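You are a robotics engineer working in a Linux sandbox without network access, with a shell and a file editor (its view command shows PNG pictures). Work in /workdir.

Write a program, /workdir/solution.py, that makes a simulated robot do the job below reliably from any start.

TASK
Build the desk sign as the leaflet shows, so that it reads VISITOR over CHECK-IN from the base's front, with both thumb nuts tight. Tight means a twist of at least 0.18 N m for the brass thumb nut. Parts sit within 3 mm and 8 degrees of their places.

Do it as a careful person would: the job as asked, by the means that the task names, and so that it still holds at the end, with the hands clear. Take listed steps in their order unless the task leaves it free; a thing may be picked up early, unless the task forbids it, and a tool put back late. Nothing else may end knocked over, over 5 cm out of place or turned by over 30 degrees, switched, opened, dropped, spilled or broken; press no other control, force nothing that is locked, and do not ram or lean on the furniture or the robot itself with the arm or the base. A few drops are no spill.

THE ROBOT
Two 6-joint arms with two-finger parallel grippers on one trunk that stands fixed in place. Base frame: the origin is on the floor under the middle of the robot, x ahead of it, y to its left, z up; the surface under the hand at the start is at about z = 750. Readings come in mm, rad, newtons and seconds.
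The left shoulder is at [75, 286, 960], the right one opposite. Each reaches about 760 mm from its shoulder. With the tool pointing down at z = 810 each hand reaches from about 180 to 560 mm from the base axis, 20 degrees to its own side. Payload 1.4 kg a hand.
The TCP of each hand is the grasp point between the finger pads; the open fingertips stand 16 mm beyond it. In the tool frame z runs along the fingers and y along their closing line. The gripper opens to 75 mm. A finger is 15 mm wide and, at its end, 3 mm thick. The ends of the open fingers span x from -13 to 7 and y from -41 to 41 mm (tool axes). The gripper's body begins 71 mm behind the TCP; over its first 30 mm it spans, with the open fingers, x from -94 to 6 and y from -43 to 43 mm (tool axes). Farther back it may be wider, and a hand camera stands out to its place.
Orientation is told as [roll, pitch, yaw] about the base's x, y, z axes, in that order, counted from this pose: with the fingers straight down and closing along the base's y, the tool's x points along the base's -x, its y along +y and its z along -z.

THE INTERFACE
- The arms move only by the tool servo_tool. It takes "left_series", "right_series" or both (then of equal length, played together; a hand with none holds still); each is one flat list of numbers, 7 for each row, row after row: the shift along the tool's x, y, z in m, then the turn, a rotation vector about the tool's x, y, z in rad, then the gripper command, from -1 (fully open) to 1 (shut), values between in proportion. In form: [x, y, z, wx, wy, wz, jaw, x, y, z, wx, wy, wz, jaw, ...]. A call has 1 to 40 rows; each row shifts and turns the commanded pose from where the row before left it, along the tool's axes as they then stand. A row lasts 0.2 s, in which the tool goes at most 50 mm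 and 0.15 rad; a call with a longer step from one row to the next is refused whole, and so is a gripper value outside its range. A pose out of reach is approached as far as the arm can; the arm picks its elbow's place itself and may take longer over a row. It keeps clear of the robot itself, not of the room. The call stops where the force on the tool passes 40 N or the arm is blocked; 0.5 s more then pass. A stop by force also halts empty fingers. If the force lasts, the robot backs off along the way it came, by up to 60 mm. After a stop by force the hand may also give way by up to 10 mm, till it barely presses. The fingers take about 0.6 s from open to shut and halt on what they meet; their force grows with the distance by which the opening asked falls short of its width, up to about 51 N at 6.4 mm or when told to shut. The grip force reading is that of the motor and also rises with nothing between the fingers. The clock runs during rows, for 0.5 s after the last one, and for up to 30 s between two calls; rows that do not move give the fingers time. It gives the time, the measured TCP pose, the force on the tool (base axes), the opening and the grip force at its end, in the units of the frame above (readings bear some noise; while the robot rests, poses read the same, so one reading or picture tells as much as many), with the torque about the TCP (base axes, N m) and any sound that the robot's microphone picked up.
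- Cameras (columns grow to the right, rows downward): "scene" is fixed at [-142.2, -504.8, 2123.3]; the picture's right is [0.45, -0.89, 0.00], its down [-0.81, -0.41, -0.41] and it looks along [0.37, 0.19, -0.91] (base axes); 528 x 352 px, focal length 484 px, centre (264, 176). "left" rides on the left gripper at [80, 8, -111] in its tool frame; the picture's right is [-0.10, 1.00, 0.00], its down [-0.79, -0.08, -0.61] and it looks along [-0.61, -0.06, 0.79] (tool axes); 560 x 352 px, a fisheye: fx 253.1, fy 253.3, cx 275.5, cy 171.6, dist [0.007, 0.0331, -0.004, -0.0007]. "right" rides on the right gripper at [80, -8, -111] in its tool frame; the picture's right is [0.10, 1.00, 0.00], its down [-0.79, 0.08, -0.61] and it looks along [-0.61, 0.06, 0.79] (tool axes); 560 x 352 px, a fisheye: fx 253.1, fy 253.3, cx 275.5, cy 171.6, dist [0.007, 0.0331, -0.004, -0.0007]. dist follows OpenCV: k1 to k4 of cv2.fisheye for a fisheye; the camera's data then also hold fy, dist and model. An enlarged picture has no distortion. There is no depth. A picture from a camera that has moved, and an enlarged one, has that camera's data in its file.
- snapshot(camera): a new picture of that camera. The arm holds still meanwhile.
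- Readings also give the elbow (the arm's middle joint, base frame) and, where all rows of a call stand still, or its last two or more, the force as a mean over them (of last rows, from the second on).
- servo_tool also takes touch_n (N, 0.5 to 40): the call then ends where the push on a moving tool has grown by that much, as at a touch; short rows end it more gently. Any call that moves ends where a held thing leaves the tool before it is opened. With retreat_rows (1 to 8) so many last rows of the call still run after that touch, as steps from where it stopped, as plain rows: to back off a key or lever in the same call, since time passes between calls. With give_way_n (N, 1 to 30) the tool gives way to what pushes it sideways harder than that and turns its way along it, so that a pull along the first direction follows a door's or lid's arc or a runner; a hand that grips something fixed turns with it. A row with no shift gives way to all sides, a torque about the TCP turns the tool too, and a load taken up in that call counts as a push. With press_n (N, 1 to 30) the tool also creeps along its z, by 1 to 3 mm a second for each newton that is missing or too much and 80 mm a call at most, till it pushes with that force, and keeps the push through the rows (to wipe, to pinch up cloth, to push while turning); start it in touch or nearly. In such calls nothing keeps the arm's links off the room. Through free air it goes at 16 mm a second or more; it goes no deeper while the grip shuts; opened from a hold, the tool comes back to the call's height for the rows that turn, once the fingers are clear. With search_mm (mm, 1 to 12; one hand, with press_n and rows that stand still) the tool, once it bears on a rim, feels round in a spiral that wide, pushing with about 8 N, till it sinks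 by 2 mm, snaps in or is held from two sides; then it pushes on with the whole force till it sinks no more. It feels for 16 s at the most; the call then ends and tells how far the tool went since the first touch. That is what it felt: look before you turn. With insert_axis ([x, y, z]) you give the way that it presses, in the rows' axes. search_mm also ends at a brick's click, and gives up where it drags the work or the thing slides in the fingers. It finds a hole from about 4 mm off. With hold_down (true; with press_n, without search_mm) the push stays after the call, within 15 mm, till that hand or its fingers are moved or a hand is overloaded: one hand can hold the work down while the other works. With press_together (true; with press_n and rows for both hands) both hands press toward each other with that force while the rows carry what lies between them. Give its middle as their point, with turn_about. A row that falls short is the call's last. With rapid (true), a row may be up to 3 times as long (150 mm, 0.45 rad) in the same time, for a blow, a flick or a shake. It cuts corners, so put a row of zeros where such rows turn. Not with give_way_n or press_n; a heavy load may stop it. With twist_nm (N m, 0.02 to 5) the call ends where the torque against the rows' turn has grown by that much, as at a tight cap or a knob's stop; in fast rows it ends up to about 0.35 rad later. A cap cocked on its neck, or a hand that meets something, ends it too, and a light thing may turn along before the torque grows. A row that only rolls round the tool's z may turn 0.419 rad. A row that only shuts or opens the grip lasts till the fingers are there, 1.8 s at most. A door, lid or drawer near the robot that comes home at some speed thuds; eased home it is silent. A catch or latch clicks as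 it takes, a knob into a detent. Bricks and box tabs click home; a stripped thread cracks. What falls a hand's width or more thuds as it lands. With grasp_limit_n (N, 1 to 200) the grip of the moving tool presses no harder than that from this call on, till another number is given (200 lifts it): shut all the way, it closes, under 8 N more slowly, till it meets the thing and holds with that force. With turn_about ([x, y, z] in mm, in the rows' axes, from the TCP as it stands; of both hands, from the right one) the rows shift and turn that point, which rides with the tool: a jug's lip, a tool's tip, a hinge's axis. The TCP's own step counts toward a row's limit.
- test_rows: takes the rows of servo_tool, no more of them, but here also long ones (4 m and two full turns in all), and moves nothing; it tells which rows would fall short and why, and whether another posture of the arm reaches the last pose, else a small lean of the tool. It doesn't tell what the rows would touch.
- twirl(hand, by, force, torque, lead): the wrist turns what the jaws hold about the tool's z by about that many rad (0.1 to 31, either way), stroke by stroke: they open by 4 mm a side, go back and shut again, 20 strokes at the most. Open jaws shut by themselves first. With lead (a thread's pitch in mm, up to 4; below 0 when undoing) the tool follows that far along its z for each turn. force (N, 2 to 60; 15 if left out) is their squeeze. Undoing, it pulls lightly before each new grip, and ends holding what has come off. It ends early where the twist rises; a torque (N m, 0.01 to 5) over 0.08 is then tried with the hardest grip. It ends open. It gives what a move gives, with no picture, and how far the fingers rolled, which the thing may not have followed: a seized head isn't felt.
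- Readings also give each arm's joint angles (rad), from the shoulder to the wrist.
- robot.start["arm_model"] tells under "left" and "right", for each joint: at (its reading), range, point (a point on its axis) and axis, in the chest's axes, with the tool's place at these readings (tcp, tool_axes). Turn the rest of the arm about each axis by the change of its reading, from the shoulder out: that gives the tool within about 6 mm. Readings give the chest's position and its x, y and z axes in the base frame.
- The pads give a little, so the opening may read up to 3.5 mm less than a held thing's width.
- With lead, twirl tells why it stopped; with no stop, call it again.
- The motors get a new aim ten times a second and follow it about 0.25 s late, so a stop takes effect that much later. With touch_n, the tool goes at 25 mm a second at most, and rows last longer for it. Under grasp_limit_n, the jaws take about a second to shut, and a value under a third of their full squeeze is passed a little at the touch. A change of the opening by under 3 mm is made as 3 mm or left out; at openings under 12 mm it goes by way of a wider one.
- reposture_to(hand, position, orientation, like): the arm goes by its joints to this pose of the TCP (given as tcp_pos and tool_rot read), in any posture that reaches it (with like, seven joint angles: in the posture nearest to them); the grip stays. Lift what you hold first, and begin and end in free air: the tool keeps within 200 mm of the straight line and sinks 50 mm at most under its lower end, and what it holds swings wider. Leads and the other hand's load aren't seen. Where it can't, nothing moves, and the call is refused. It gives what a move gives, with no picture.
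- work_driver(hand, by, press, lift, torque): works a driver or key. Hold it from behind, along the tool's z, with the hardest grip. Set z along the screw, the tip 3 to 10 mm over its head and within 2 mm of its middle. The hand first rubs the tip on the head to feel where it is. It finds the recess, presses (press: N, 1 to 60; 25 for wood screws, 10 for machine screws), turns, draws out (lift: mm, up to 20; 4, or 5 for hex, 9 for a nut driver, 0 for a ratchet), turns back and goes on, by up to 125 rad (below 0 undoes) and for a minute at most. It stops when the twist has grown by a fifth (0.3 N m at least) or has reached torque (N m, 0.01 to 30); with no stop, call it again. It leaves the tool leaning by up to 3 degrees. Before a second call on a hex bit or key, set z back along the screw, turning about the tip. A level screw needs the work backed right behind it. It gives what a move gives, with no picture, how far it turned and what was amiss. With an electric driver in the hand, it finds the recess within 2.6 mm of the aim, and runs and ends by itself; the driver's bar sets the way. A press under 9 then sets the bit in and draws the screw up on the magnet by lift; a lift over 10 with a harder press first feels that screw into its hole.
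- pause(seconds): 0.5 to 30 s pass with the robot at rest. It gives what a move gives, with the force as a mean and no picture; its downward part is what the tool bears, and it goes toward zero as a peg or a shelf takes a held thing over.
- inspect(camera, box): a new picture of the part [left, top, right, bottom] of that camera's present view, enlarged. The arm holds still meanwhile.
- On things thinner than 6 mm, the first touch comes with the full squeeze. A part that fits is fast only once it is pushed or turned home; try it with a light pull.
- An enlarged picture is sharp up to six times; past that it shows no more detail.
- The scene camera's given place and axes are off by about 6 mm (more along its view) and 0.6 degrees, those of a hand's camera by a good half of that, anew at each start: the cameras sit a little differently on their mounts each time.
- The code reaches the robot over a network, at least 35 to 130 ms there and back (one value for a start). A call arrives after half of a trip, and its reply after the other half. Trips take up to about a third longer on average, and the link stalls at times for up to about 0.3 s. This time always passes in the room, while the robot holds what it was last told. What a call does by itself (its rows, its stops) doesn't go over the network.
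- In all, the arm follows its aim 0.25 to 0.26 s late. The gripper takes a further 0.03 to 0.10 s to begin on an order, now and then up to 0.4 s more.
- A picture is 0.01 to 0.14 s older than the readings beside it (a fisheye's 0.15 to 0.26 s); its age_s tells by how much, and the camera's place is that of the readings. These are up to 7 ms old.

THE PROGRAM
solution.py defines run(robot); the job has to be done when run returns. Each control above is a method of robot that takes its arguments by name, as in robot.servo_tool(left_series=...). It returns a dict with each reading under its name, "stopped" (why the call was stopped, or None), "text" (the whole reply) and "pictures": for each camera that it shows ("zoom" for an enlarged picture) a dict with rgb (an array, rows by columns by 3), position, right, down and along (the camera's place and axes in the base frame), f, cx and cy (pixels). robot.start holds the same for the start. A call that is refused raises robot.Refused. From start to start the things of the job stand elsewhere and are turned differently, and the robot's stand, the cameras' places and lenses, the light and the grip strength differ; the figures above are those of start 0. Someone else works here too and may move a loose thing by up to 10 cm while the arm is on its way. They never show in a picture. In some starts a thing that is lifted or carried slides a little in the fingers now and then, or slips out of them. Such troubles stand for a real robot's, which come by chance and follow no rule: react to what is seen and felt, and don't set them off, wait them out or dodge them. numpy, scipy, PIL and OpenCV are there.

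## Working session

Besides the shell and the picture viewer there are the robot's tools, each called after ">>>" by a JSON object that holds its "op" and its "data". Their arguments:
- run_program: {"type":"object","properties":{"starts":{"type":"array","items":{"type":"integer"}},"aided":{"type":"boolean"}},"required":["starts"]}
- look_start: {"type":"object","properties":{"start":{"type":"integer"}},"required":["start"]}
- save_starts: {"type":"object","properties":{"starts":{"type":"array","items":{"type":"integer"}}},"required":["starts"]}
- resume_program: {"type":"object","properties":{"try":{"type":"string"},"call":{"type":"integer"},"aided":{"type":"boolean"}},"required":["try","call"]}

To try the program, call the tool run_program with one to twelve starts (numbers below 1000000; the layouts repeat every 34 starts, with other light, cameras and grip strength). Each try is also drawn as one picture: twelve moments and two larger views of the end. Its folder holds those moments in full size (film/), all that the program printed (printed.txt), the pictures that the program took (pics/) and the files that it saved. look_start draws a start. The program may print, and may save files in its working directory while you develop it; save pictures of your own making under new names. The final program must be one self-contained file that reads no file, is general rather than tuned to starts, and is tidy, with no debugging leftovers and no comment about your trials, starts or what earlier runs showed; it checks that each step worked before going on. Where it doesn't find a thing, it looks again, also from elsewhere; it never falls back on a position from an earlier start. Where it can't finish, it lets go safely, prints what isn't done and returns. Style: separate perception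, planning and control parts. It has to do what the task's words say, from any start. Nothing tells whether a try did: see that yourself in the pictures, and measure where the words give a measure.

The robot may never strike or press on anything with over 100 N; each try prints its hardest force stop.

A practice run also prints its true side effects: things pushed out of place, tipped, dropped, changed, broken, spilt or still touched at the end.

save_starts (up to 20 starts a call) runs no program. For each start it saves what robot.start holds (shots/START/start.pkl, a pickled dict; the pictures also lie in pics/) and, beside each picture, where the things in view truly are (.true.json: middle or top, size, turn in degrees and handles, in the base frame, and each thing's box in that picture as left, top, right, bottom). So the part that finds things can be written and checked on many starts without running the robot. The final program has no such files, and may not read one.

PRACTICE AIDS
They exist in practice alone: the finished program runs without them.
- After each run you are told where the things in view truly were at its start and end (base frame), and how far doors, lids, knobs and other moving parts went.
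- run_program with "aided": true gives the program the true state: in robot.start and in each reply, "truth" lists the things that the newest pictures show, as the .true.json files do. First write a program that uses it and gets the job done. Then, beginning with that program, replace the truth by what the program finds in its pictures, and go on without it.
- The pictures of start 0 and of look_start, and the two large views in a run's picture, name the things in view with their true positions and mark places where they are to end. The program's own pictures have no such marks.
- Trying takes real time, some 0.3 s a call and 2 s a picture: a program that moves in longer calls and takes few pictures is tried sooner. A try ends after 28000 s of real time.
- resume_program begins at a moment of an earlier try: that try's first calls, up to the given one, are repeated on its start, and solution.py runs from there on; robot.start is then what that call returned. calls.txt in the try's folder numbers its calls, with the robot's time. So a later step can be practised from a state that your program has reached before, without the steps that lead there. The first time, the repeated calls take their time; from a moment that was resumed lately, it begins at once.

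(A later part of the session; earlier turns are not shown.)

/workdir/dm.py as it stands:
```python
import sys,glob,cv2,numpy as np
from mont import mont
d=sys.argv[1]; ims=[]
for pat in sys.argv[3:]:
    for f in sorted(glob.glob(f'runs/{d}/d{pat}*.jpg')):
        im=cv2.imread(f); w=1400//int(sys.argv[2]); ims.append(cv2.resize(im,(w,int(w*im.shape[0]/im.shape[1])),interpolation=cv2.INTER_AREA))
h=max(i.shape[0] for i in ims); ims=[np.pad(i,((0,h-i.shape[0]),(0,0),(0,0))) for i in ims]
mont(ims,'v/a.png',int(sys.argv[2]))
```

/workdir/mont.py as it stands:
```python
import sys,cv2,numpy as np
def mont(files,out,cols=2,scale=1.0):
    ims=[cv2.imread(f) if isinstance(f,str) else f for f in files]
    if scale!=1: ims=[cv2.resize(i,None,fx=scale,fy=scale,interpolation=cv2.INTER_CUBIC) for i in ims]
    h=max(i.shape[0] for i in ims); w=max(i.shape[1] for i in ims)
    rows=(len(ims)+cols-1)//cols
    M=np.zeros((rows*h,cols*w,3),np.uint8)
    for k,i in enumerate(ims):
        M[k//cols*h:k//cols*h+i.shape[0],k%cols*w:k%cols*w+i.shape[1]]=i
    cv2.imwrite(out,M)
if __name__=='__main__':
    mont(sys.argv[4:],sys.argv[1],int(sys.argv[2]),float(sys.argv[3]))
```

```bash
cd /workdir && cat src/75_grasps.py
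```

```text
# ======================================================================================
# Planning: grasps, and changes of grasp by way of the desk
# ======================================================================================

class Grasp:
    """The tool's pose in a thing's frame, the width between the pads, and how poor a hold it is.

    With a skew the fingers meet the thing turned by that much, and align it as they shut."""

    def __init__(self, tool, width, cost, skew=None):
        self.tool, self.width, self.cost = tool, width, cost
        self.entry = tool if skew is None else frame(rotation(skew)) @ tool
        self.gap = round(min(width + 18 + (0 if skew is None else 24 * np.linalg.norm(skew)), MAX_GAP))


Hold = namedtuple("Hold", "arm grasp")
Stage = namedtuple("Stage", "release rest cost")
STEEPEST, STAGE_COST, TYPICAL_SQUEEZE = -0.4, 12.0, 1.2
GRIPPER_HULL = gripper_points(30)[ConvexHull(gripper_points(30)).vertices]


def grasp_frame(closing, approach, tip):
    """The tool's pose with the fingertips' middle at `tip`."""
    return frame(np.c_[np.cross(closing, approach), closing, approach], tip - 16 * approach)


def tile_grasps():
    """Grasps across each pair of faces, from all around, deep and shallow."""
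    grasps = []
    for axis, flip, angle in itertools.product(range(3), (1, -1), np.arange(0, 360, 10) * DEG):
        closing = flip * np.eye(3)[axis]
        approach = np.roll([0, np.cos(angle), np.sin(angle)], axis)
        steep = abs(approach[2])
        asides = (0, -13, 13, -19, 19)[:1 + 2 * (axis < 2) * ((steep < 0.9) * 1 + (steep < 0.7))]
        forward = [7 * np.cross(closing, np.round(approach))] * int(axis == 0 and steep > 0.9)
        for aim in [*np.outer(asides, UP), *forward]:
            slope = np.maximum(np.abs(approach), 1e-9)
            before, beyond = (((TILE / 2 + way * aim * np.sign(approach)) / slope).min() for way in (1, -1))
            for bite, cost in ((24, 0.0), (17, 0.5), (9.5, 2.0), (6.5, 3.5)):
                if bite < before + beyond + 1 and (bite > 7 or before < 10):
                    tool = grasp_frame(closing, approach, aim + (bite - before) * approach)
                    grasps.append(Grasp(tool, TILE[axis], cost + 0.5 * axis + aim @ aim / 18**2))
    return grasps


def nut_grasps():
    """Grasps across the head, from above, from below and from the side; and across the faces."""
    grasps = []
    for beyond, cost in ((6.5, 0.0), (3.5, 1.0), (1.0, 2.5)):
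        for angle in np.arange(0, 360, 10) * DEG:
            approach = np.array([np.sin(angle), 0, np.cos(angle)])
            tool = grasp_frame(np.array([0, 1, 0]), approach, 2.5 * UP + beyond * approach)
            grasps.append(Grasp(tool, 2 * NUT_HEAD[0], cost))
        for flip in (1, -1):
            tool = grasp_frame(flip * UP, np.array([1, 0, 0]), np.array([beyond - 3, 0, 0]))
            grasps.append(Grasp(tool, NUT_HEAD[2] - NUT_COLLAR[1], cost + 3))
    return grasps


def rail_grasps():
    """Grasps across a rail near its right end, with the camera on that end's side."""
    return [Grasp(shift(0, -along, depth) @ frame(rot_x(tilt * DEG) @ rot_z(np.pi / 2) @ FINGERS_DOWN)
                  @ shift(0, 0, -16), 28.0, abs(along - 115) / 12 + abs(tilt) / 20 + cost)
            for along in (70, 85, 100, 115, 124) for tilt in (-10, 0, 10, 20, 30)
            for depth, cost in ((-6, 0.0), (-2, 1.0), (2.5, 3.0))]


GRASPS = {Tile: tile_grasps(), Nut: nut_grasps(), Rail: rail_grasps()}

# By how many degrees a grasp may be skewed about the vertical, and about a level axis.
SKEWS = {Tile: ((-28, -14, 14, 28), (-8, 8)), Nut: ((-10, 10), ()), Rail: ((), (-10, -5, 5, 10))}

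# How a part may be let go on the desk, how it then rests, and what that costs.
RESTS = {
    Tile: [(np.eye(3), np.eye(3), 0.0),
           *((turn(way * np.pi / 2),) * 2 + (6.0,) for turn in (rot_x, rot_y) for way in (-1, 1))],
    Nut: [(np.eye(3), np.eye(3), 0.0), *((rot_y(way * 15 * DEG), np.eye(3), 2.5) for way in (-1, 1)),
          *((rot_y(way * angle * DEG), rot_y(way * np.pi / 2), cost)
            for way in (-1, 1) for angle, cost in ((90, 8.0), (102, 10.0)))],
    Rail: [(np.eye(3), np.eye(3), 0.0)]}


def skewed(grasp, thing):
    """The skewed variants of a grasp, for a thing as it lies."""
    up = thing.pose[2, :3]
    axes = up, np.cross(up, grasp.tool[:3, 1])
    return [Grasp(grasp.tool, grasp.width, grasp.cost + abs(angle) / 5, axis * angle * DEG)
            for axis, angles in zip(axes, SKEWS[type(thing)]) for angle in angles]


def rough_costs(arms, tools, poses):
    """About how awkward each arm's tool, given in a thing's frame, is at each of the thing's
    poses; this minds only the arm and the desk."""
    tools, costs = np.reshape(tools, (-1, 4, 4)), np.full((len(arms), len(poses)), np.inf)
    steep = tools[:, :3, 2] @ poses[:, 2, :3].T < STEEPEST
    for arm in dict.fromkeys(arms):
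        pairs = np.argwhere(steep & np.array([other is arm for other in arms])[:, None])
        for rows, columns in (part.T for part in np.array_split(pairs, len(pairs) // 20000 + 1)):
            placed = poses[columns] @ tools[rows]
            height = (placed[:, 2, :3] @ GRIPPER_HULL.T).min(1) + placed[:, 2, 3] - DESK
            room = joint_room(arm.rough_joints(placed))
            cost = (3 * (1 + placed[:, 2, 2]) + 0.1 / np.maximum(room, 0.02)
                    + np.maximum(6 / np.maximum(height, TIGHT), TYPICAL_SQUEEZE))
            costs[rows, columns] = np.where((room > 0.02) & (height > TIGHT), cost, np.inf)
    return costs


def leeway(arm, tool, move, distances):
    """The first of these distances by which the arm can move the tool from a pose; else 0."""
    return next((d for d in distances if arm.joints_for(move(tool, d), margin=0.04) is not None), 0.0)


def grasp_cost(arm, tool, grasp, obstacles, needed=TIGHT):
    """How awkward it is to take or leave a thing with the tool at a pose; inf if impossible."""
    joints = arm.joints_for(tool, margin=0.02 + 0.015 * needed)
    if tool[2, 2] > STEEPEST or joints is None:
        return np.inf
    opened, closed = gripper_points(grasp.gap), gripper_points(round(grasp.width))
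    clear = obstacles.clearance(transform(tool, opened), 12.0)
    if clear <= needed or not obstacles.allow_links(arm, joints):
        return np.inf
    back, lift = leeway(arm, tool, backed, APPROACHES), leeway(arm, tool, raised, LIFTS)
    if not (back and lift):
        return np.inf
    for way, points in [*((backed(tool, share * back), opened) for share in (0.2, 0.45, 0.7, 1)),
                        *((raised(tool, share * lift), closed) for share in (0, 0.5, 1))]:
        clear = obstacles.clearance(transform(way, points), clear)
        if clear <= needed:
            return np.inf
    return (3 * (1 + tool[2, 2]) + 6 / clear + 0.1 / joint_room(joints)
            + (APPROACHES[0] - back + LIFTS[0] - lift) / 15)


def free_spots(scene, thing, shunned):
    """Places on the bare desk with room around them, spread out, as (cost, place)."""
    spots = level_grid(DESK, 12.0).reshape(-1, 3)
    spots = spots[(spots[:, :2] @ scene.extent[:, :2].T + scene.extent[:, 2]).max(1) < -25]
    for other in shunned:
        spots = spots[other.distance(spots) > 130]
    low, high = (np.min([other.distance(spots + height * UP) for other in scene.things(thing)
                         if other.corners[:, 2].max() > DESK + height], 0) for height in (2, 95))
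    costs = np.where(low > 32, 60 / np.clip(low, 32, 90) + 80 / np.clip(high, 20, 160), np.inf)
    chosen = []
    while np.isfinite(costs.min()):
        chosen.append((costs.min(), spots[costs.argmin()]))
        costs[np.linalg.norm(spots - chosen[-1][1], axis=1) < 60] = np.inf
    return chosen


def stages(thing, spots, obstacles):
    """The ways in which a thing can be left at these spots."""
    corners = transform(inverse(thing.pose), thing.corners)

    def on_desk(axes, spot):
        return frame(axes, spot - (corners @ axes[2]).min() * UP)

    found = [Stage(on_desk(rot_z(yaw) @ release, spot), on_desk(rot_z(yaw) @ rest, spot),
                   STAGE_COST + cost + own + np.linalg.norm(spot - thing.place) / 400)
             for cost, spot in spots for release, rest, own in RESTS[type(thing)]
             for yaw in np.arange(0, 360, 30) * DEG]
    if isinstance(thing, Rail):
        points = load_points(thing, shift(0, 0, 8))
        found = [s for s in found if obstacles.clearance(transform(s.rest, points), 8.0) > 7.5]
    return found


class Transfer:
    """Plans how a thing gets into a grasp that suits a goal, by way of the desk if need be.

    `goal(arm, grasp)` tells how awkward a grasp is for what is to be done with the thing; without
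    a goal any stage will do that is not near the shunned things. All choices are first rated
    roughly; the most promising are then rated exactly."""

    def __init__(self, scene, thing, arms, goal=None, shunned=()):
        self.thing, self.obstacles = thing, Obstacles(scene.things(thing))
        self.aliases = np.array(thing.aliases)
        self.holds = [Hold(arm, grasp) for arm in arms for grasp in GRASPS[type(thing)]]
        self.goals = np.array([goal(*hold) if goal else np.inf for hold in self.holds])
        if np.isfinite(self.goals).any():
            self.goals -= self.goals.min()
        self.stages = stages(thing, free_spots(scene, thing, shunned), self.obstacles)
        self.releases, self.rests = (np.reshape([stage[k] for stage in self.stages], (-1, 4, 4)) for k in (0, 1))
        self.own = np.array([stage.cost for stage in self.stages])

    @staticmethod
    def _leavings(holds, releases):
        """The rough costs of leaving the thing from these holds at these poses."""
        return rough_costs([hold.arm for hold in holds], [hold.grasp.tool for hold in holds], releases)

    def _takings(self, holds, poses):
        """The rough costs of taking the thing, by hold, pose and alias."""
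        costs = rough_costs([hold.arm for hold in holds], [hold.grasp.entry for hold in holds],
                            (poses[:, None] @ self.aliases).reshape(-1, 4, 4))
        own = np.array([hold.grasp.cost for hold in holds])
        return (costs + own[:, None]).reshape(len(holds), len(poses), len(self.aliases))

    def _take(self, hold, pose, rough):
        """The exact cost of taking the thing at a pose, and the alias with which it is lowest."""
        (arm, grasp), best = hold, (np.inf, None)
        for k in np.argsort(rough):
            if rough[k] < best[0]:
                cost = grasp.cost + grasp_cost(arm, pose @ self.aliases[k] @ grasp.entry, grasp, self.obstacles)
                best = (cost, self.aliases[k]) if cost < best[0] else best
        return best

    def _onward(self, goals, column):
        """The exact cost of a stage and of going on from it."""
        pose, finals, best = self.rests[column], np.flatnonzero(np.isfinite(goals)), np.inf
        takings = self._takings([self.holds[row] for row in finals], pose[None])[:, 0]
        rough = takings.min(1) + goals[finals]
        for k in np.argsort(rough)[:8]:
            if rough[k] < best:
                best = min(best, self._take(self.holds[finals[k]], pose, takings[k])[0] + goals[finals[k]])
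        return self.own[column] + best

    def _rough_onward(self, goals):
        """The rough cost of each stage and of going on from it."""
        finals, onward = np.flatnonzero(np.isfinite(goals)), np.full(len(self.stages), np.inf)
        for rows in np.array_split(finals, len(finals) // 30 + 1):
            takings = self._takings([self.holds[row] for row in rows], self.rests).min(2)
            onward = np.minimum(onward, (takings + goals[rows, None]).min(0, initial=np.inf))
        return self.own + onward

    def _best(self, holds, takings, leavings, onward, goals):
        """The total cost, the hold's number and the stage of the best way through a stage."""
        onward, rated = onward.copy(), set()
        for _ in range(1500 if leavings.size else 0):
            totals = takings[:, None] + leavings + onward
            row, column = np.unravel_index(totals.argmin(), totals.shape)
            if not np.isfinite(totals[row, column]):
                break
            if goals is not None and column not in rated:
                onward[column] = self._onward(goals, column)
                rated.add(column)
            elif (row, column) not in rated:
                arm, grasp = holds[row]
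                leavings[row, column] = grasp_cost(arm, self.releases[column] @ grasp.tool, grasp, self.obstacles)
                rated.add((row, column))
            else:
                return totals[row, column], row, self.stages[column]
        return np.inf, None, None

    def _staging(self, holds, takings):
        """The best way through a stage from which the goal is one, two or three grasps away;
        failing that, through any stage."""
        leavings, goals = self._leavings(holds, self.releases), self.goals
        for _ in range(3):
            onward = self._rough_onward(goals)
            best = self._best(holds, takings, leavings, onward, goals)
            if np.isfinite(best[0]):
                return best
            useful = np.argsort(onward)[:min(np.isfinite(onward).sum(), 150)]
            goals = (self._leavings(self.holds, self.releases[useful]) + onward[useful]).min(1, initial=np.inf)
        cost, row, stage = self._best(holds, takings, leavings, self.own, None)
        return cost + 3 * STAGE_COST, row, stage

    def _first(self, holds, goals):
        pose = self.thing.pose
        rough = self._takings(holds, pose[None])[:, 0]
        takes = {row: self._take(holds[row], pose, rough[row]) for row in np.flatnonzero(np.isfinite(goals))}
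        cost, row = min(((takes[row][0] + goals[row], row) for row in takes), default=(np.inf, None))
        stage = None
        if cost > STAGE_COST + 6:
            takes = [self._take(hold, pose, costs) for hold, costs in zip(holds, rough)]
            rows = [row for row, take in enumerate(takes) if np.isfinite(take[0])]
            staged = self._staging([holds[row] for row in rows], np.array([takes[row][0] for row in rows]))
            if staged[0] < cost:
                cost, row, stage = staged[0], rows[staged[1]], staged[2]
        return (*holds[row], takes[row][1], stage) if np.isfinite(cost) else None

    def first_hold(self, direct=True):
        """The arm, the grasp and the alias with which to take the thing, and its stage, which is
        None if the grasp suits the goal; None if the thing can't be taken."""
        goals = self.goals if direct else np.full(len(self.holds), np.inf)
        found = self._first(self.holds, goals)
        if found is None:
            holds = [Hold(arm, variant) for arm, grasp in self.holds for variant in skewed(grasp, self.thing)]
            found = self._first(holds, np.repeat(goals, len(holds) // len(goals)))
        return found

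    def stage_for(self, arm, grasp):
        """Where to leave the thing that is held with this grasp."""
        stage = self._staging([Hold(arm, grasp)], np.zeros(1))[2]
        if stage is None:
            raise Trouble(f"there is no place for {self.thing.name}")
        return stage


# ======================================================================================
# Planning: the parts' places
# ======================================================================================

TILT_ACROSS, TILT_ALONG = 11 * DEG, 4.5 * DEG
NUT_HOVER, STARTING_HEIGHTS, TURNING_HEIGHTS = 18.0, (-3, 11), (-6, 0)


class Slot:
    """A tile's place. The tile goes in leaning to the left and to one side (`side` is 1 away
    from the reader, -1 toward), so that one corner leads. That corner's place is told from
    the slot's own corner: inward across the slot, inward along it, and up from the rim."""

    def __init__(self, host, index, side=1):
        self.host, self.index, self.side = host, index, side
        self.ways = np.array([-side, -1, 1])
        self.lead = np.array([side, 1, -1]) * TILE / 2
        self.rim = np.array([0, slot_y(index, len(host.row)), host.height])
        self.corner = self.rim - self.ways * (*SLOT_SIZE, 0) / 2

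    @property
    def seat(self):
        return self.host.pose @ shift(*self.rim + (TILE[2] / 2 - SLOT_DEPTH) * UP)

    def leaning(self, place, lean=1.0):
        """The tile's pose with its leading corner at a place, and that share of the full lean."""
        axes = rot_y(lean * self.side * TILT_ACROSS) @ rot_x(-lean * TILT_ALONG)
        return self.host.pose @ frame(axes, self.corner + self.ways * place) @ shift(*-self.lead)

    def place_of(self, pose):
        """The place of the leading corner of a tile with this pose."""
        return (transform(inverse(self.host.pose) @ pose, self.lead) - self.corner) * self.ways

    def direction(self, vector):
        return self.host.pose[:3, :3] @ (self.ways * vector)

    def cost(self, arm, grasp, obstacles, needed=TIGHT):
        """How awkward a grasp is for putting a tile in; the camera has to be on the right."""
        x, y, z = grasp.tool[:3, :3].T
        tip = transform(grasp.tool, (0, 0, 16))
        if abs(y[0]) < 0.95 or x[1] > -0.6 or z[1] < -0.2 or not -6 < tip[2] < 19:
            return np.inf
        poses = [self.leaning((3, 3, -3)), self.leaning((0.6, 0.6, -SLOT_DEPTH), 0.0)]
        return sum(grasp_cost(arm, pose @ grasp.tool, grasp, obstacles, needed) for pose in poses)


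def rail_cost(arm, grasp, rail, base, obstacles):
    """How awkward a grasp is for putting a rail over the posts."""
    tools = [base.pose @ shift(0, 0, height) @ grasp.tool for height in (rail.seat, POST_TIP + 15)]
    if arm.joints_for(tools[1], margin=0.08) is None:
        return np.inf
    return grasp_cost(arm, tools[0], grasp, obstacles)


def stroke_yaws(arm, tip, tool, heights):
    """The yaws, clockwise, through which an arm can turn a nut at these heights over a post's
    tip; `tool` is the tool's pose in the nut's frame."""
    yaws = heading(tip - arm.foot) + np.arange(112, -113, -8) * DEG
    free = [all(arm.joints_for(frame(rot_z(yaw), tip + height * UP) @ tool, margin=0.08) is not None
                for height in heights) for yaw in yaws]
    runs, count = ndimage.label(free)
    return max((yaws[runs == k + 1] for k in range(count)), key=len, default=yaws[:0])


def starting_yaws(arm, tip, tool):
    """The yaws of a nut's first turn; at the first of them it can also be held over the tip."""
    yaws, high = (stroke_yaws(arm, tip, tool, heights) for heights in (STARTING_HEIGHTS, [NUT_HOVER + 8]))
    return yaws[yaws <= high[0]] if np.isin(high, yaws).any() else yaws[:0]


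def turning_tool(arm, tip):
    """The tool's pose, in a seated nut's frame, with which an arm has the longest stroke."""
    tools = [frame(rot_y(-tilt * DEG) @ FINGERS_DOWN, 3.5 * UP) @ shift(0, 0, -12) for tilt in (0, 10, 20, 30)]
    return max(tools, key=lambda tool: len(stroke_yaws(arm, tip, tool, TURNING_HEIGHTS)) - 12 * abs(tool[2, 0]))


def nut_cost(arm, grasp, tip):
    """How awkward a grasp is for starting a nut on a post."""
    if grasp.tool[2, 2] > -np.cos(35 * DEG) or abs(grasp.tool[2, 1]) > 0.1:
        return np.inf
    count = len(starting_yaws(arm, tip, grasp.tool))
    return 100 / count + 4 * abs(grasp.tool[2, 0]) if count > 10 else np.inf
```

```bash
cd /workdir && cat src/70_plan.py src/20_arm.py; sed -n 28,90p runs/025_start32/log.txt | cut -c1-150 | grep -v as_seen; sed -n 218,223p runs/025_start32/log.txt | cut -c1-200
```

```text
# ======================================================================================
# Planning: free space and routes
# ======================================================================================

APPROACHES, LIFTS = (70.0, 50.0, 35.0), (35.0, 20.0)
TIGHT, ROOMY = 2.0, 16.0
LEVERS = np.array([400.0, 400.0, 350.0, 240.0, 170.0, 60.0])
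CARRY_POSTURE = np.array([0.0, 0.1, 1.6, np.pi - 1.7, 0.0, 0.0])


def surface_points(solid, step):
    """Points on the faces of a solid that is a box, or two rectangles joined by planes."""
    corners = solid.corners.reshape(2, 2, 2, 3)
    shares = [np.linspace(0, 1, int(np.abs(np.diff(corners, axis=k)).max() / step) + 2) for k in range(3)]
    weights = [np.c_[1 - share, share] for share in shares]
    points = np.einsum("ia,jb,kc,abcx->ijkx", *weights, corners)
    outer = np.ones(points.shape[:3], bool)
    outer[1:-1, 1:-1, 1:-1] = False
    return points[outer]


@functools.lru_cache(maxsize=None)
def gripper_points(gap):
    """Points on the fingers, the body, the wrist and the camera, in the tool's frame."""
    *fingers, body, wrist = gripper_solids(gap)
    camera = [Solid.box((-12, -14, -130), (66, 14, -113)), Solid.box((64, -24, -141), (101, 24, -103))]
    rings = [circle(32, z, 12, (-44, 0)) for z in range(-200, -101, 25)]
    return np.concatenate([*(surface_points(finger, 7.0) for finger in fingers),
                           *(surface_points(piece, 9.0) for piece in [body, *camera]), *rings])


def load_points(thing, grip):
    """Points on a held thing, in the tool's frame."""
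    points = [s.corners if len(s.corners) > 8 else surface_points(s, 8.0) for s in thing.solids]
    return transform(grip, np.concatenate(points))


class Obstacles:
    """The desk and the convex pieces of some things, for quick questions of distance."""

    def __init__(self, things):
        pieces = [(thing.pose, solid) for thing in things for solid in thing.bulk]
        corners = [transform(pose, solid.corners) for pose, solid in pieces]
        self.low, self.high = np.array([(c.min(0), c.max(0)) for c in corners]).transpose(1, 0, 2)
        self.planes = [solid.planes @ inverse(pose) for pose, solid in pieces]

    def clearance(self, points, limit=40.0):
        """The least distance from the points to anything, up to a limit."""
        low, high = points.min(0), points.max(0)
        room = min(limit, low[2] - DESK)
        gaps = np.maximum(self.low - high, low - self.high).max(1)
        for k in np.flatnonzero(gaps < max(room, 0)):
            reach = max(room, 0)
            near = points[points[:, 2] < self.high[k, 2] + reach]
            near = near[np.all((near > self.low[k] - reach) & (near < self.high[k] + reach), 1)]
            if len(near):
                room = min(room, (near @ self.planes[k][:, :3].T + self.planes[k][:, 3]).max(1).min())
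        return room

    def allow_links(self, arm, joints):
        skeleton = arm.skeleton(joints)
        return self.clearance(np.r_[np.linspace(skeleton[1], skeleton[2], 6), skeleton[3:]], 51.0) > 50

    def allow(self, arm, joints, points, needed):
        """Whether a posture keeps the tool's points that far from all, and the links clear."""
        return (self.clearance(transform(arm.true_tool(joints), points), needed + 1) > needed
                and self.allow_links(arm, joints))

    def allow_leg(self, arm, start, end, points, needed):
        """The same for the straight way between two postures."""
        count = int(np.abs((end - start) * [500, 500, 450, 300, 250, 200]).max() / 12) + 2
        way = np.linspace(start, end, count)[np.argsort(np.arange(count) * 0.618 % 1)]
        return all(self.allow(arm, joints, points, needed) for joints in way)


def backed(tool, distance):
    return tool @ shift(0, 0, -distance)


def roomy_along(arm, joints, path, points, obstacles):
    """The postures of a path that are in roomy space, as far as it is no tighter than its start;
    each with its number."""
    needed = min(obstacles.clearance(transform(arm.true_tool(joints), points)) - 1.5, ROOMY)
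    for number, posture in enumerate(path):
        if posture is None or joint_room(posture) < 0.01 or not obstacles.allow_leg(
                arm, joints, posture, points, needed):
            return
        if obstacles.allow(arm, posture, points, ROOMY):
            yield number, posture
        joints = posture


def ways_up(arm, joints, points, obstacles):
    """Ways upward from a posture into roomy space, as (cost, postures)."""
    tool, heights = arm.true_tool(joints), (20, 45, 75, 110, 150, 190)
    inward = -unit(np.r_[(tool[:3, 3] - arm.foot)[:2], 0])
    ways = [(0.0, [joints])] if obstacles.allow(arm, joints, points, ROOMY) else []
    for lean in (0.0, 0.7, -0.4):
        path = (arm.joints_for(shift(*(height * (UP + lean * inward))) @ tool) for height in heights)
        ways += [(heights[k] * (1 + abs(lean)), [joints, posture])
                 for k, posture in roomy_along(arm, joints, path, points, obstacles)]
    for cost, way in list(ways):
        high = CARRY_POSTURE.copy()
        high[[0, 5]] = way[-1][[0, 5]]
        ways.append((cost + 400, [*way, high]))
    return ways


def ways_out(arm, joints, points, obstacles):
    """Ways that first leave a posture in any direction and then go upward."""
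    ways = ways_up(arm, joints, points, obstacles)
    directions = unit(np.random.default_rng(0).normal((0, -0.7, 0, 0, 0, 0), 1, (150, 6))) / LEVERS
    paths = (joints + np.outer((15, 35, 60, 90), direction) for direction in directions)
    exits = (found[-1][1] for found in (list(roomy_along(arm, joints, path, points, obstacles))
                                        for path in paths) if found)
    for posture in itertools.islice(exits, 4):
        ways += [(cost + 100, [joints, *way]) for cost, way in ways_up(arm, posture, points, obstacles)]
    return ways


def plan_route(arm, start, goal, points, obstacles):
    """The lowest clear route between two postures, as a list of postures; None if none."""
    @functools.lru_cache(maxsize=None)
    def clear(first, second):
        return obstacles.allow_leg(arm, np.array(first), np.array(second), points, ROOMY)

    for escapes in (ways_up, ways_out):
        pairs = itertools.product(*(escapes(arm, end, points, obstacles) for end in (start, goal)))
        for (_, up), (_, down) in sorted(pairs, key=lambda pair: pair[0][0] + pair[1][0]):
            legs = [*(way[-2:] for way in (up, down) if way[-1][1] == CARRY_POSTURE[1]), (up[-1], down[-1])]
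            if all(clear(*map(tuple, leg)) for leg in legs):
                return [*up[1:], *down[::-1]]
    return None


# ======================================================================================
# Planning: where to look from
# ======================================================================================

SURVEY = {
    "left": [(440, 220, 975, 95, 0, -10), (270, 160, 985, 75, 0, 0), (380, 40, 975, 40, 0, -12),
             (290, 30, 985, -15, 0, -10), (260, 130, 960, -80, 0, 0), (450, 130, 960, -90, -15, 10),
             (460, 330, 975, -95, 10, 0), (260, 400, 975, -85, 0, 0), (240, 330, 985, -20, 0, 0)],
    "right": [(290, -230, 985, 0, 0, 0), (250, -60, 975, 30, -8, 0), (400, -120, 975, -60, 0, 15),
              (430, -330, 965, -105, 0, 0), (260, -380, 985, -100, 10, 0), (400, -500, 965, -115, 0, 10),
              (220, -560, 975, -50, -5, 0), (260, -660, 975, 35, 0, 0), (470, -540, 975, 65, 5, -12),
              (250, -440, 960, 75, -10, 0), (430, -300, 950, 95, 0, 0), (330, -140, 945, 100, -20, 0),
              (250, -230, 985, 115, 10, -15)]}
PARKED = {"left": (200, 520, 985, 55), "right": (200, -520, 985, -55)}

Target = namedtuple("Target", "thing points normal facing used apart")


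def read_posture(arm, place):
    """The joints for a place given as x, y, z and yaw, pitch, roll in degrees."""
    return arm.backward(tool_down(place[:3], *np.array(place[3:]) * DEG))


def survey_postures(arm, attempt):
    """High postures from which one arm sees its half of the desk; others at each attempt."""
    change = np.array([0.1 * np.sin(2.2 * attempt), 0, 0.03 * (attempt % 3), 0, 0, 0])
    postures = [read_posture(arm, place) + change for place in SURVEY[arm.side]]
    return [joints * [1, 1, 1, 1, 1, 1 - 0.25 * (attempt % 2)] for joints in postures]


def face_target(tile, used):
    """A tile's letter face, to be seen from ahead, and not again from the places used."""
    return Target(tile, transform(tile.pose, face_points((9, 13))[::13, ::18].reshape(-1, 3)),
                  -tile.pose[:3, 0], (0.4, 1.0), used, 15 * DEG)


def spot_target(thing, place, size, used):
    """What is at a place, to be seen aslant from above, and from another side than before."""
    return Target(thing, place + np.r_[circle(size, 4, 4), [(0, 0, 4)]], UP, (0.55, 0.93), used, 40 * DEG)


class Lookouts:
    """Postures all over the desk from which one arm's camera can look."""

    def __init__(self, arm, lens, base):
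        self.arm, self.lens = arm, lens
        reaches = [arm.backward(tool_down((60 + out, arm.foot[1], height), 0, pitch * DEG))
                   for out in (170, 250, 330, 400, 460, 520) for height in (860, 940)
                   for pitch in (-25, 0, 20)]
        postures = np.array([joints + np.array([azimuth, 0, 0, 0, 0, spin]) * DEG for joints in reaches
                             for azimuth in range(-72, 73, 12) for spin in range(-108, 109, 36)])
        postures = postures[joint_room(postures) > 0.05]
        tools = np.array([arm.true_tool(joints) for joints in postures])
        x, y = tools[:, :2, 3].T
        keep = (x > 170) & (x < base.place[0] + 190) & (np.abs(y - base.place[1]) < 520)
        keep &= y * np.sign(arm.foot[1]) > -220
        self.postures, self.cameras = postures[keep], tools[keep] @ arm.true_mount()

    def worths(self, target):
        """How well each lookout shows a target, if nothing is in between."""
        eyes, middle = self.cameras[:, :3, 3], target.points.mean(0)
        local = np.einsum("npi,nij->npj", target.points - eyes[:, None], self.cameras[:, :3, :3])
        good = self.lens.shows_at("open", self.lens.pixels(local))[0].all(1)
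        good &= (unit(local)[..., 2] > 0.68).all(1)
        ways, distance = unit(eyes - middle), np.linalg.norm(eyes - middle, axis=1)
        facing = ways @ target.normal
        good &= (facing > target.facing[0]) & (facing < target.facing[1]) & (distance < 520)
        for eye in target.used:
            good &= ways @ unit(eye - middle) < np.cos(target.apart)
        return good * (1 + np.minimum(facing, 0.7) * 250 / np.maximum(distance, 200))

    def choose(self, targets, scene, joints):
        """The best lookout for these targets: its score, its posture and the targets it shows."""
        worths = np.array([self.worths(target) for target in targets]).T
        effort = (np.abs(self.postures - joints) * [0.4, 0.3, 0.3, 0.2, 0.2, 0.15]).max(1)
        hopes = np.where(worths.any(1), worths.sum(1) - effort, -np.inf)
        obstacles, best = Obstacles(scene.things()), (-np.inf, None, [])
        for k in np.argsort(-hopes)[:300]:
            if hopes[k] <= best[0]:
                break
            if obstacles.allow(self.arm, self.postures[k], gripper_points(MAX_GAP), 30.0):
                view = self.lens.seen_from(self.postures[k])
                shown = [i for i in np.flatnonzero(worths[k])
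                         if not view.hidden(targets[i].points, scene.things(targets[i].thing), 1.5).any()]
                score = worths[k, shown].sum() - effort[k]
                if shown and score > best[0]:
                    best = score, self.postures[k], [targets[i] for i in shown]
        return best

# ======================================================================================
# Models: the arms
# ======================================================================================

SIZES = np.array([264.0, 252.24, 44.0, 0.0, 166.3])  # upper arm, forearm, from wrist to TCP
WRIST_LINK, ELBOW_BEND = 74.0, 1.811
JOINT_LOW = np.array([-2.2, -1.536, 0.035, -1.536, -1.536, -2.059])
JOINT_HIGH = np.array([2.2, 2.059, 3.054, 1.536, 1.536, 2.059])
MAX_GAP = 75.0


class Arm:
    """Kinematics of one arm, and how its true pose departs from the one that is read.

    Joints: azimuth, shoulder, elbow, wrist pitch, wrist roll, spin. The errors are joint
    offsets, the foot's place, the camera's mount, sag under gravity, backlash and link sizes.
    """

    OFFSET, FOOT, MOUNT, SAG, PLAY, SIZE = (slice(0, 6), slice(6, 12), slice(12, 18), slice(18, 24),
                                            slice(24, 30), slice(30, 35))
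    UNITS = np.repeat([DEG, 1.0, DEG, 1.0, DEG, 1.0], [9, 3, 3, 3, 12, 5])
    TYPICAL = UNITS * np.r_[(0, 0.5, 0, -0.5, 0, 0), (0.1, -0.95, 0, 0, 0, -1.2), np.zeros(6),
                            (0.32, 0, 0.07, 0.13, 0.7, -0.6), (-0.15, -0.06, -0.03, -0.05, -0.09, -0.07),
                            (1.2, 0.4, 0.6, 0, -1.9)]
    SPREAD = UNITS * np.r_[(0.5, 0.25, 0.45, 2.2, 2.0, 2.3), (0.25, 0.4, 0.2, 11, 4, 1.5),
                           (0.22, 0.24, 0.16, 2.2, 2.2, 4.3), (0.08, 0.25, 0.03, 0.06, 0.06, 0.2),
                           [0.025] * 6, (0.7, 0.7, 0.8, 0.6, 0.6)]

    def __init__(self, side, mount):
        self.side = side
        self.foot = np.array([60.0, -300.0 if side == "right" else 300.0, 960.0])
        self.mount = mount
        self.errors = self.TYPICAL.copy()

    @staticmethod
    def _slopes(joints):
        """How far the upper arm, the forearm and the wrist link point below the level."""
        return np.cumsum(joints[1:4]) - [np.pi / 2, ELBOW_BEND, np.pi / 2]

    def skeleton(self, joints, sizes=SIZES):
        """Places of the shoulder, the elbow and the two wrist joints."""
        slopes = self._slopes(joints)
        links = np.array([*sizes[:2], WRIST_LINK])
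        out = 20 + np.r_[0, np.cumsum(links * np.cos(slopes))]
        down = np.r_[0, np.cumsum(links * np.sin(slopes))]
        return self.foot + np.c_[out * np.cos(joints[0]), out * np.sin(joints[0]), -down]

    def forward(self, joints, sizes=SIZES):
        pitch = self._slopes(joints)[2] - np.pi / 2
        axes = tool_down((0, 0, 0), joints[0], pitch, joints[4])[:3, :3] @ rot_z(joints[5])
        return frame(axes, self.skeleton(joints, sizes)[3] + axes @ sizes[2:])

    def backward(self, poses, sizes=SIZES):
        """Joints for read poses, regardless of their ranges; NaN where they are too far."""
        axes, (upper, fore) = poses[..., :3, :3], sizes[:2]
        x, y, z = np.moveaxis(poses[..., :3, 3] - axes @ sizes[2:] - self.foot, -1, 0)
        azimuth = np.arctan2(y, x)
        cos, sin = np.cos(azimuth)[..., None], np.sin(azimuth)[..., None]
        ahead = cos * axes[..., 0, :] + sin * axes[..., 1, :]
        aside = cos * axes[..., 1, :] - sin * axes[..., 0, :]
        pitch = np.arctan2(-ahead[..., 2], -axes[..., 2, 2])
        roll, spin = np.arcsin(np.clip(aside[..., 2], -1, 1)), np.arctan2(aside[..., 0], aside[..., 1])
        out, down = np.hypot(x, y) - 20 + WRIST_LINK * np.sin(pitch), -z - WRIST_LINK * np.cos(pitch)
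        cosine = (out**2 + down**2 - upper**2 - fore**2) / (2 * upper * fore)
        bend = np.arccos(np.where(np.abs(cosine) > 1, np.nan, cosine))
        shoulder = np.pi / 2 + np.arctan2(down, out) - np.arctan2(fore * np.sin(bend), upper + fore * cosine)
        elbow = bend - np.pi / 2 + ELBOW_BEND
        return np.stack([azimuth, shoulder, elbow, pitch + np.pi - shoulder - elbow, roll, spin], -1)

    def point_rates(self, joints, point):
        """How fast a point of the tool moves with each joint."""
        places = [transform(self.forward(joints + step), point) for step in np.eye(7, 6) * 1e-4]
        return (np.array(places[:6]) - places[6]) / 1e-4

    def _bending(self, joints, preload, errors):
        """How far the joints truly lie beyond their readings."""
        slopes = self._slopes(joints)
        upper, fore, hand = np.cos(slopes) * [1, 1, np.cos(joints[4])]
        sideways = np.sin(slopes[2]) * np.sin(joints[4])
        loads = errors[self.SAG] * [upper, fore, hand, fore, hand, sideways]
        sag = np.array([0, loads[:3].sum(), *loads[3:], 0])
        return errors[self.OFFSET] + sag + errors[self.PLAY] * preload

    def _footing(self, errors):
        return shift(*self.foot) @ twist_frame(errors[self.FOOT]) @ shift(*-self.foot)

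    def true_tool(self, joints, preload=0.0, errors=None):
        errors = self.errors if errors is None else errors
        bent = joints + self._bending(joints, preload, errors)
        return self._footing(errors) @ self.forward(bent, SIZES + errors[self.SIZE])

    def true_mount(self, errors=None):
        return self.mount @ twist_frame((self.errors if errors is None else errors)[self.MOUNT])

    def true_camera(self, joints, preload=0.0, errors=None):
        return self.true_tool(joints, preload, errors) @ self.true_mount(errors)

    def camera_response(self, joints, preload):
        """The camera's twist, in its own axes, for one spread of each error."""
        back = inverse(self.true_camera(joints, preload))
        moved = [back @ self.true_camera(joints, preload, self.errors + step)
                 for step in np.diag(self.SPREAD) * 0.01]
        return np.array([np.r_[rotation_vector(m), m[:3, 3]] for m in moved]).T / 0.01

    def _true_joints(self, tools):
        return self.backward(inverse(self._footing(self.errors)) @ tools, SIZES + self.errors[self.SIZE])

    def rough_joints(self, tools):
        """About the joint readings at which the tool truly has these poses."""
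        return self._true_joints(tools) - self.errors[self.OFFSET]

    def joints_for(self, tool, preload=0.0, margin=0.03):
        """Joint readings at which the tool truly has this pose; None if out of reach."""
        joints = bent = self._true_joints(tool)
        if np.isnan(bent).any():
            return None
        for _ in range(3):
            joints = bent - self._bending(joints, preload, self.errors)
        return joints if joint_room(joints) > margin else None


def preload_of(command, joints):
    """To which side of its backlash each joint is driven, from -1 to 1."""
    return np.clip((command - joints) / 0.0015, -1, 1)


def joint_room(joints):
    """How far the joints are from the nearest end of range, or from a stretched elbow."""
    stretch = joints[..., 2] - (ELBOW_BEND - np.pi / 2) - 0.12
    return np.minimum(np.minimum(joints - JOINT_LOW, JOINT_HIGH - joints).min(-1), stretch)

   74.6 #46 STEP put_tile CHECK-IN 0
  111.2 #48   read Tile@[ 678 -669  774] ('O', False)
  111.2 #49   read Tile@[ 439 -600  779] ('H', False)
  111.2 #50   read Tile@[ 311 -594  774] ('N', False)
  111.2 #51   read Tile@[ 513 -653  779] ('I', False)
  119.3 #53   read Tile@[656  45 774] ('R', False)
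  119.3 #54   read Tile@[439  -1 779] ('I', False)
  119.3 #55   read Tile@[ 260 -378  774] ('C', False)
  119.3 #56   read Tile@[514  51 779] (None, False)
  123.1 #58   read Tile@[327 -99 774] ('V', False)
  123.1 #59   read Tile@[514  51 779] ('S', False)
  131.9 #61   read Tile@[ 301 -314  774] ('-', False)
  131.9 #62   read Tile@[624 -53 774] ('E', False)
  136.5 #64   read Tile@[ 237 -661  774] ('I', False)
  144.1 #66   read Tile@[281   9 774] ('C', False)
  151.2 #68   read Tile@[396 109 774] ('T', False)
  151.2 #68  pick right TileC@[ 260 -378  774] [ 259.9 -378.2  774. ] z[-0. -0.  1.] yaw-128 w12 z[ 0. -0. -1.] tip[0. 0. 0.] c0.0
  159.8 #70   confirm TileC@[ 260 -378  774] fit 0.94 [ 0.  -0.  -0.2 -0.3  0.4  0. ]
  166.9 #74   held gap 12.2
  170.4 #76   in hand fit 0.97 (tool axes) [ 0.3  1.2 -0.5 -0.7 -0.   2.1]
  174.3 #78    trim 5.3
  181.1 #82  set down TileC@[ 268 -428  774] [ 268. -428.  774.] z[0. 0. 1.] yaw-60
  181.1 #82  pick right TileC@[ 268 -428  774] [ 268. -428.  774.] z[0. 0. 1.] yaw-60 w12 z[ 0.    0.64 -0.77] tip[ 0. -4.  5.] c0.5
  184.1 #84   confirm TileC@[ 264 -432  774] fit 0.97 [-0.  -0.  -0.9 -4.4 -3.9  0.3]
  195.2 #89   held gap 11.8
  199.3 #91   in hand fit 0.85 (tool axes) [-0.3  0.5 -0.3 -1.9 -0.5  1.8]
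  205.6 #94   seat 1.0 [ 1.8  3.7 -2.4]
  205.6 #95   in hand fit 0.87 (tool axes) [ 0.4 -0.1 -1.   0.5  0.3 -0.6]
  205.6 #95   touched [ 2.3  4.5 -2.1] side -1
  208.4 #96   seat 1.0 [-1.7 -1.2 -2.4]
  212.0 #97   seat 0.3 [-2.  -0.5 -3.1]
  217.3 #101   in hand fit 0.92 (tool axes) [ 0.5 -0.1 -0.3 -1.1  0.5 -0.3]
  223.7 #104   seat 1.0 [ 3.6  3.9 -2.1]
  223.7 #105   in hand fit 0.86 (tool axes) [ 0.1 -0.1 -0.3  0.2  0.  -0.1]
  223.7 #105   touched [ 3.2  4.8 -2. ] side -1
  226.0 #106   seat 1.0 [-1.9 -1.2 -1.7]
  230.2 #107   seat 0.3 [-2.3 -0.4 -3.2]
  235.6 #111   in hand fit 0.93 (tool axes) [ 0.3  0.1  0.1 -0.8  0.5 -0.5]
  241.6 #114   seat 1.0 [ 1.3  3.5 -2.2]
  241.6 #115   in hand fit 0.86 (tool axes) [-0.3 -0.1 -0.1  1.3 -0.2 -1.6]
  241.6 #115   touched [ 1.5  4.4 -2.1] side -1
  243.9 #116   seat 1.0 [-2.4 -1.2 -1.1]
  247.7 #117   seat 0.3 [-1.8  0.2 -3.3]
  253.1 #121   in hand fit 0.94 (tool axes) [ 0.4 -0.  -0.1 -1.6  0.5 -0.3]
  259.2 #124   seat 1.0 [ 3.3  2.8 -2.5]
  259.2 #125   in hand fit 0.80 (tool axes) [ 0.1 -0.1 -0.1  0.   0.   0.1]
  259.2 #125   touched [ 3.9  3.7 -1.8] side -1
  261.8 #126   seat 1.0 [-1.4 -1.3 -1.4]
  265.8 #127   seat 0.3 [-1.9 -0.3 -3.5]
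  271.2 #130 TROUBLE the tile doesn't go into its slot None < run put_tile work run <module> _run_code _run_module_as_main
  271.2 #130 STEP recover
  278.1 #135   in hand fit 0.95 (tool axes) [ 0.2 -0.1 -0.1 -0.7  0.4 -0.8]
  282.4 #137    trim 4.2
  288.9 #141  set down TileC@[ 280 -188  774] [ 280. -188.  774.] z[0. 0. 1.] yaw0
  288.9 #141 STEP put_tile CHECK-IN 0
  645.8 #328 STEP put_tile CHECK-IN 4
  657.4 #334   study Tile@[ 568 -542  772] [ 565.6 -544.5  774. ] z[-0.  0.  1.] yaw113 -> [ 567.7 -542.3  772.2] z[0. 0. 1.] yaw113 fit 0.97
  657.4 #334  pick right Tile@[ 568 -542  772] [ 567.7 -542.3  772.2] z[0. 0. 1.] yaw113 w12 z[ 0.   -0.34 -0.94] tip[0. 1. 1.] c0.0
  661.8 #336 TROUBLE a tile is not where it was Tile@[ 575 -539  772] < confirm _conf pick handle advance tile_with put_tile
  661.8 #336   confirm Tile@[ 575 -539  772] fit 0.02 [-0.   0.   0.3  7.4  3.2  0. ]
  661.8 #336 STEP recover
```

```bash
cd /workdir && ls runs/025_start32/d03*; sed -n '330,352p' runs/025_start32/calls.txt | cut -c1-260; python dm.py 025_start32 1 0336; ls runs/025_start32/pics | tail -20; ls runs/025_start32/film
```

```text
runs/025_start32/d0336_confirm.jpg
330 649.6 s inspect
331 652.6 s servo_tool
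332 652.6 s inspect
333 657.4 s servo_tool
334 657.4 s inspect
335 661.8 s servo_tool
336 661.8 s snapshot
337 662.7 s servo_tool
338 663.9 s servo_tool
339 666.9 s servo_tool
340 667.7 s servo_tool
341 668.9 s servo_tool
342 670.6 s servo_tool
343 671.4 s servo_tool
344 672.7 s servo_tool
345 675.0 s servo_tool
346 675.8 s servo_tool
347 676.8 s servo_tool
348 678.8 s servo_tool
349 679.6 s servo_tool
350 680.5 s servo_tool
351 682.5 s servo_tool
344_zoom.json
344_zoom.png
348_zoom.json
348_zoom.png
355_zoom.json
355_zoom.png
359_zoom.json
359_zoom.png
367_zoom.json
367_zoom.png
370_zoom.json
370_zoom.png
372_zoom.json
372_zoom.png
374_zoom.json
374_zoom.png
376_zoom.json
376_zoom.png
378_right.json
378_right.png
00_0s.png
01_24s.png
02_50s.png
03_75s.png
04_144s.png
05_192s.png
06_238s.png
07_299s.png
08_372s.png
09_468s.png
10_581s.png
11_683s.png
```

View /workdir/v/a.png

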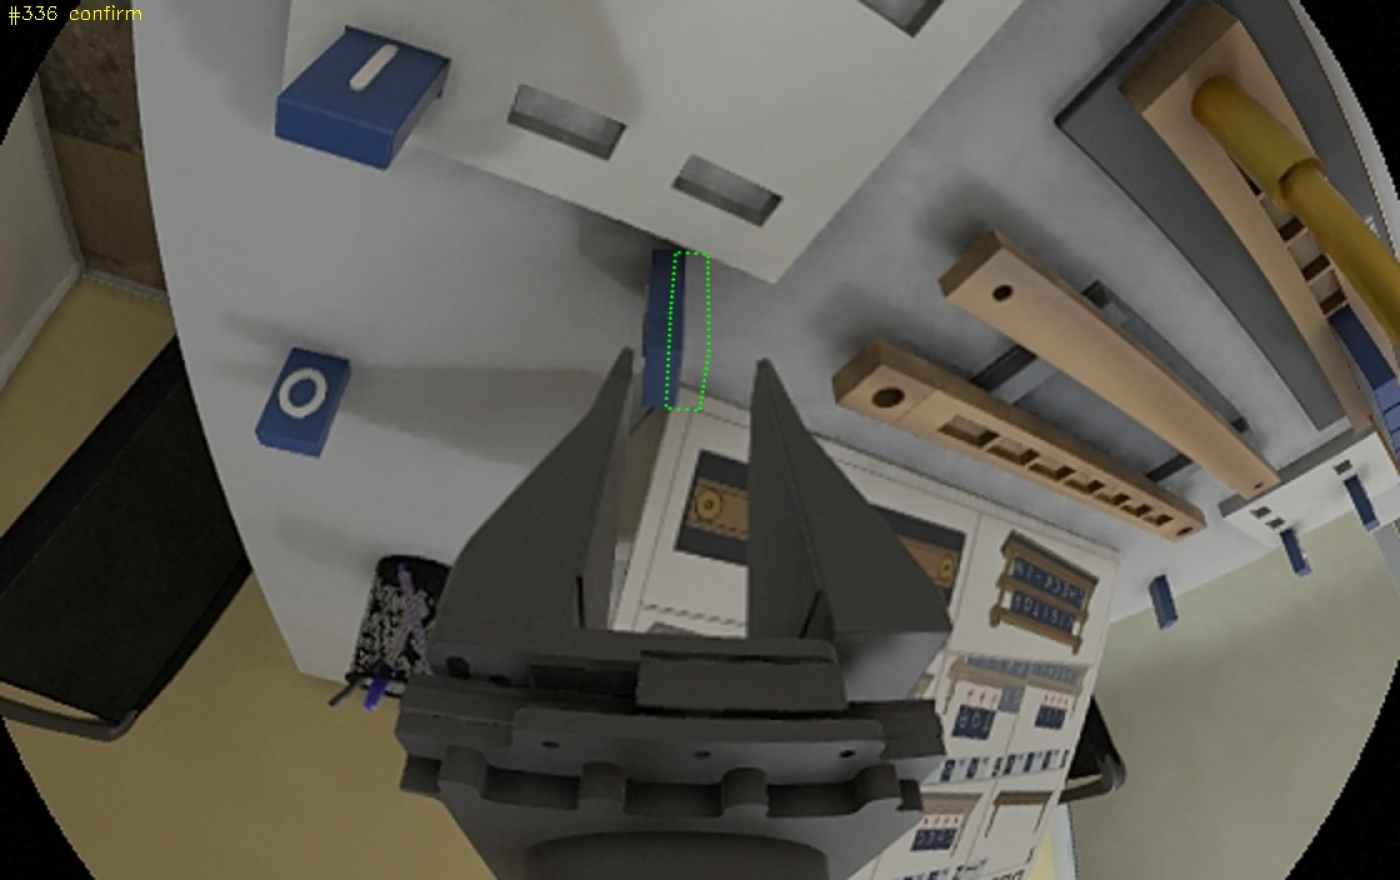

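View /workdir/runs/025_start32/film.png

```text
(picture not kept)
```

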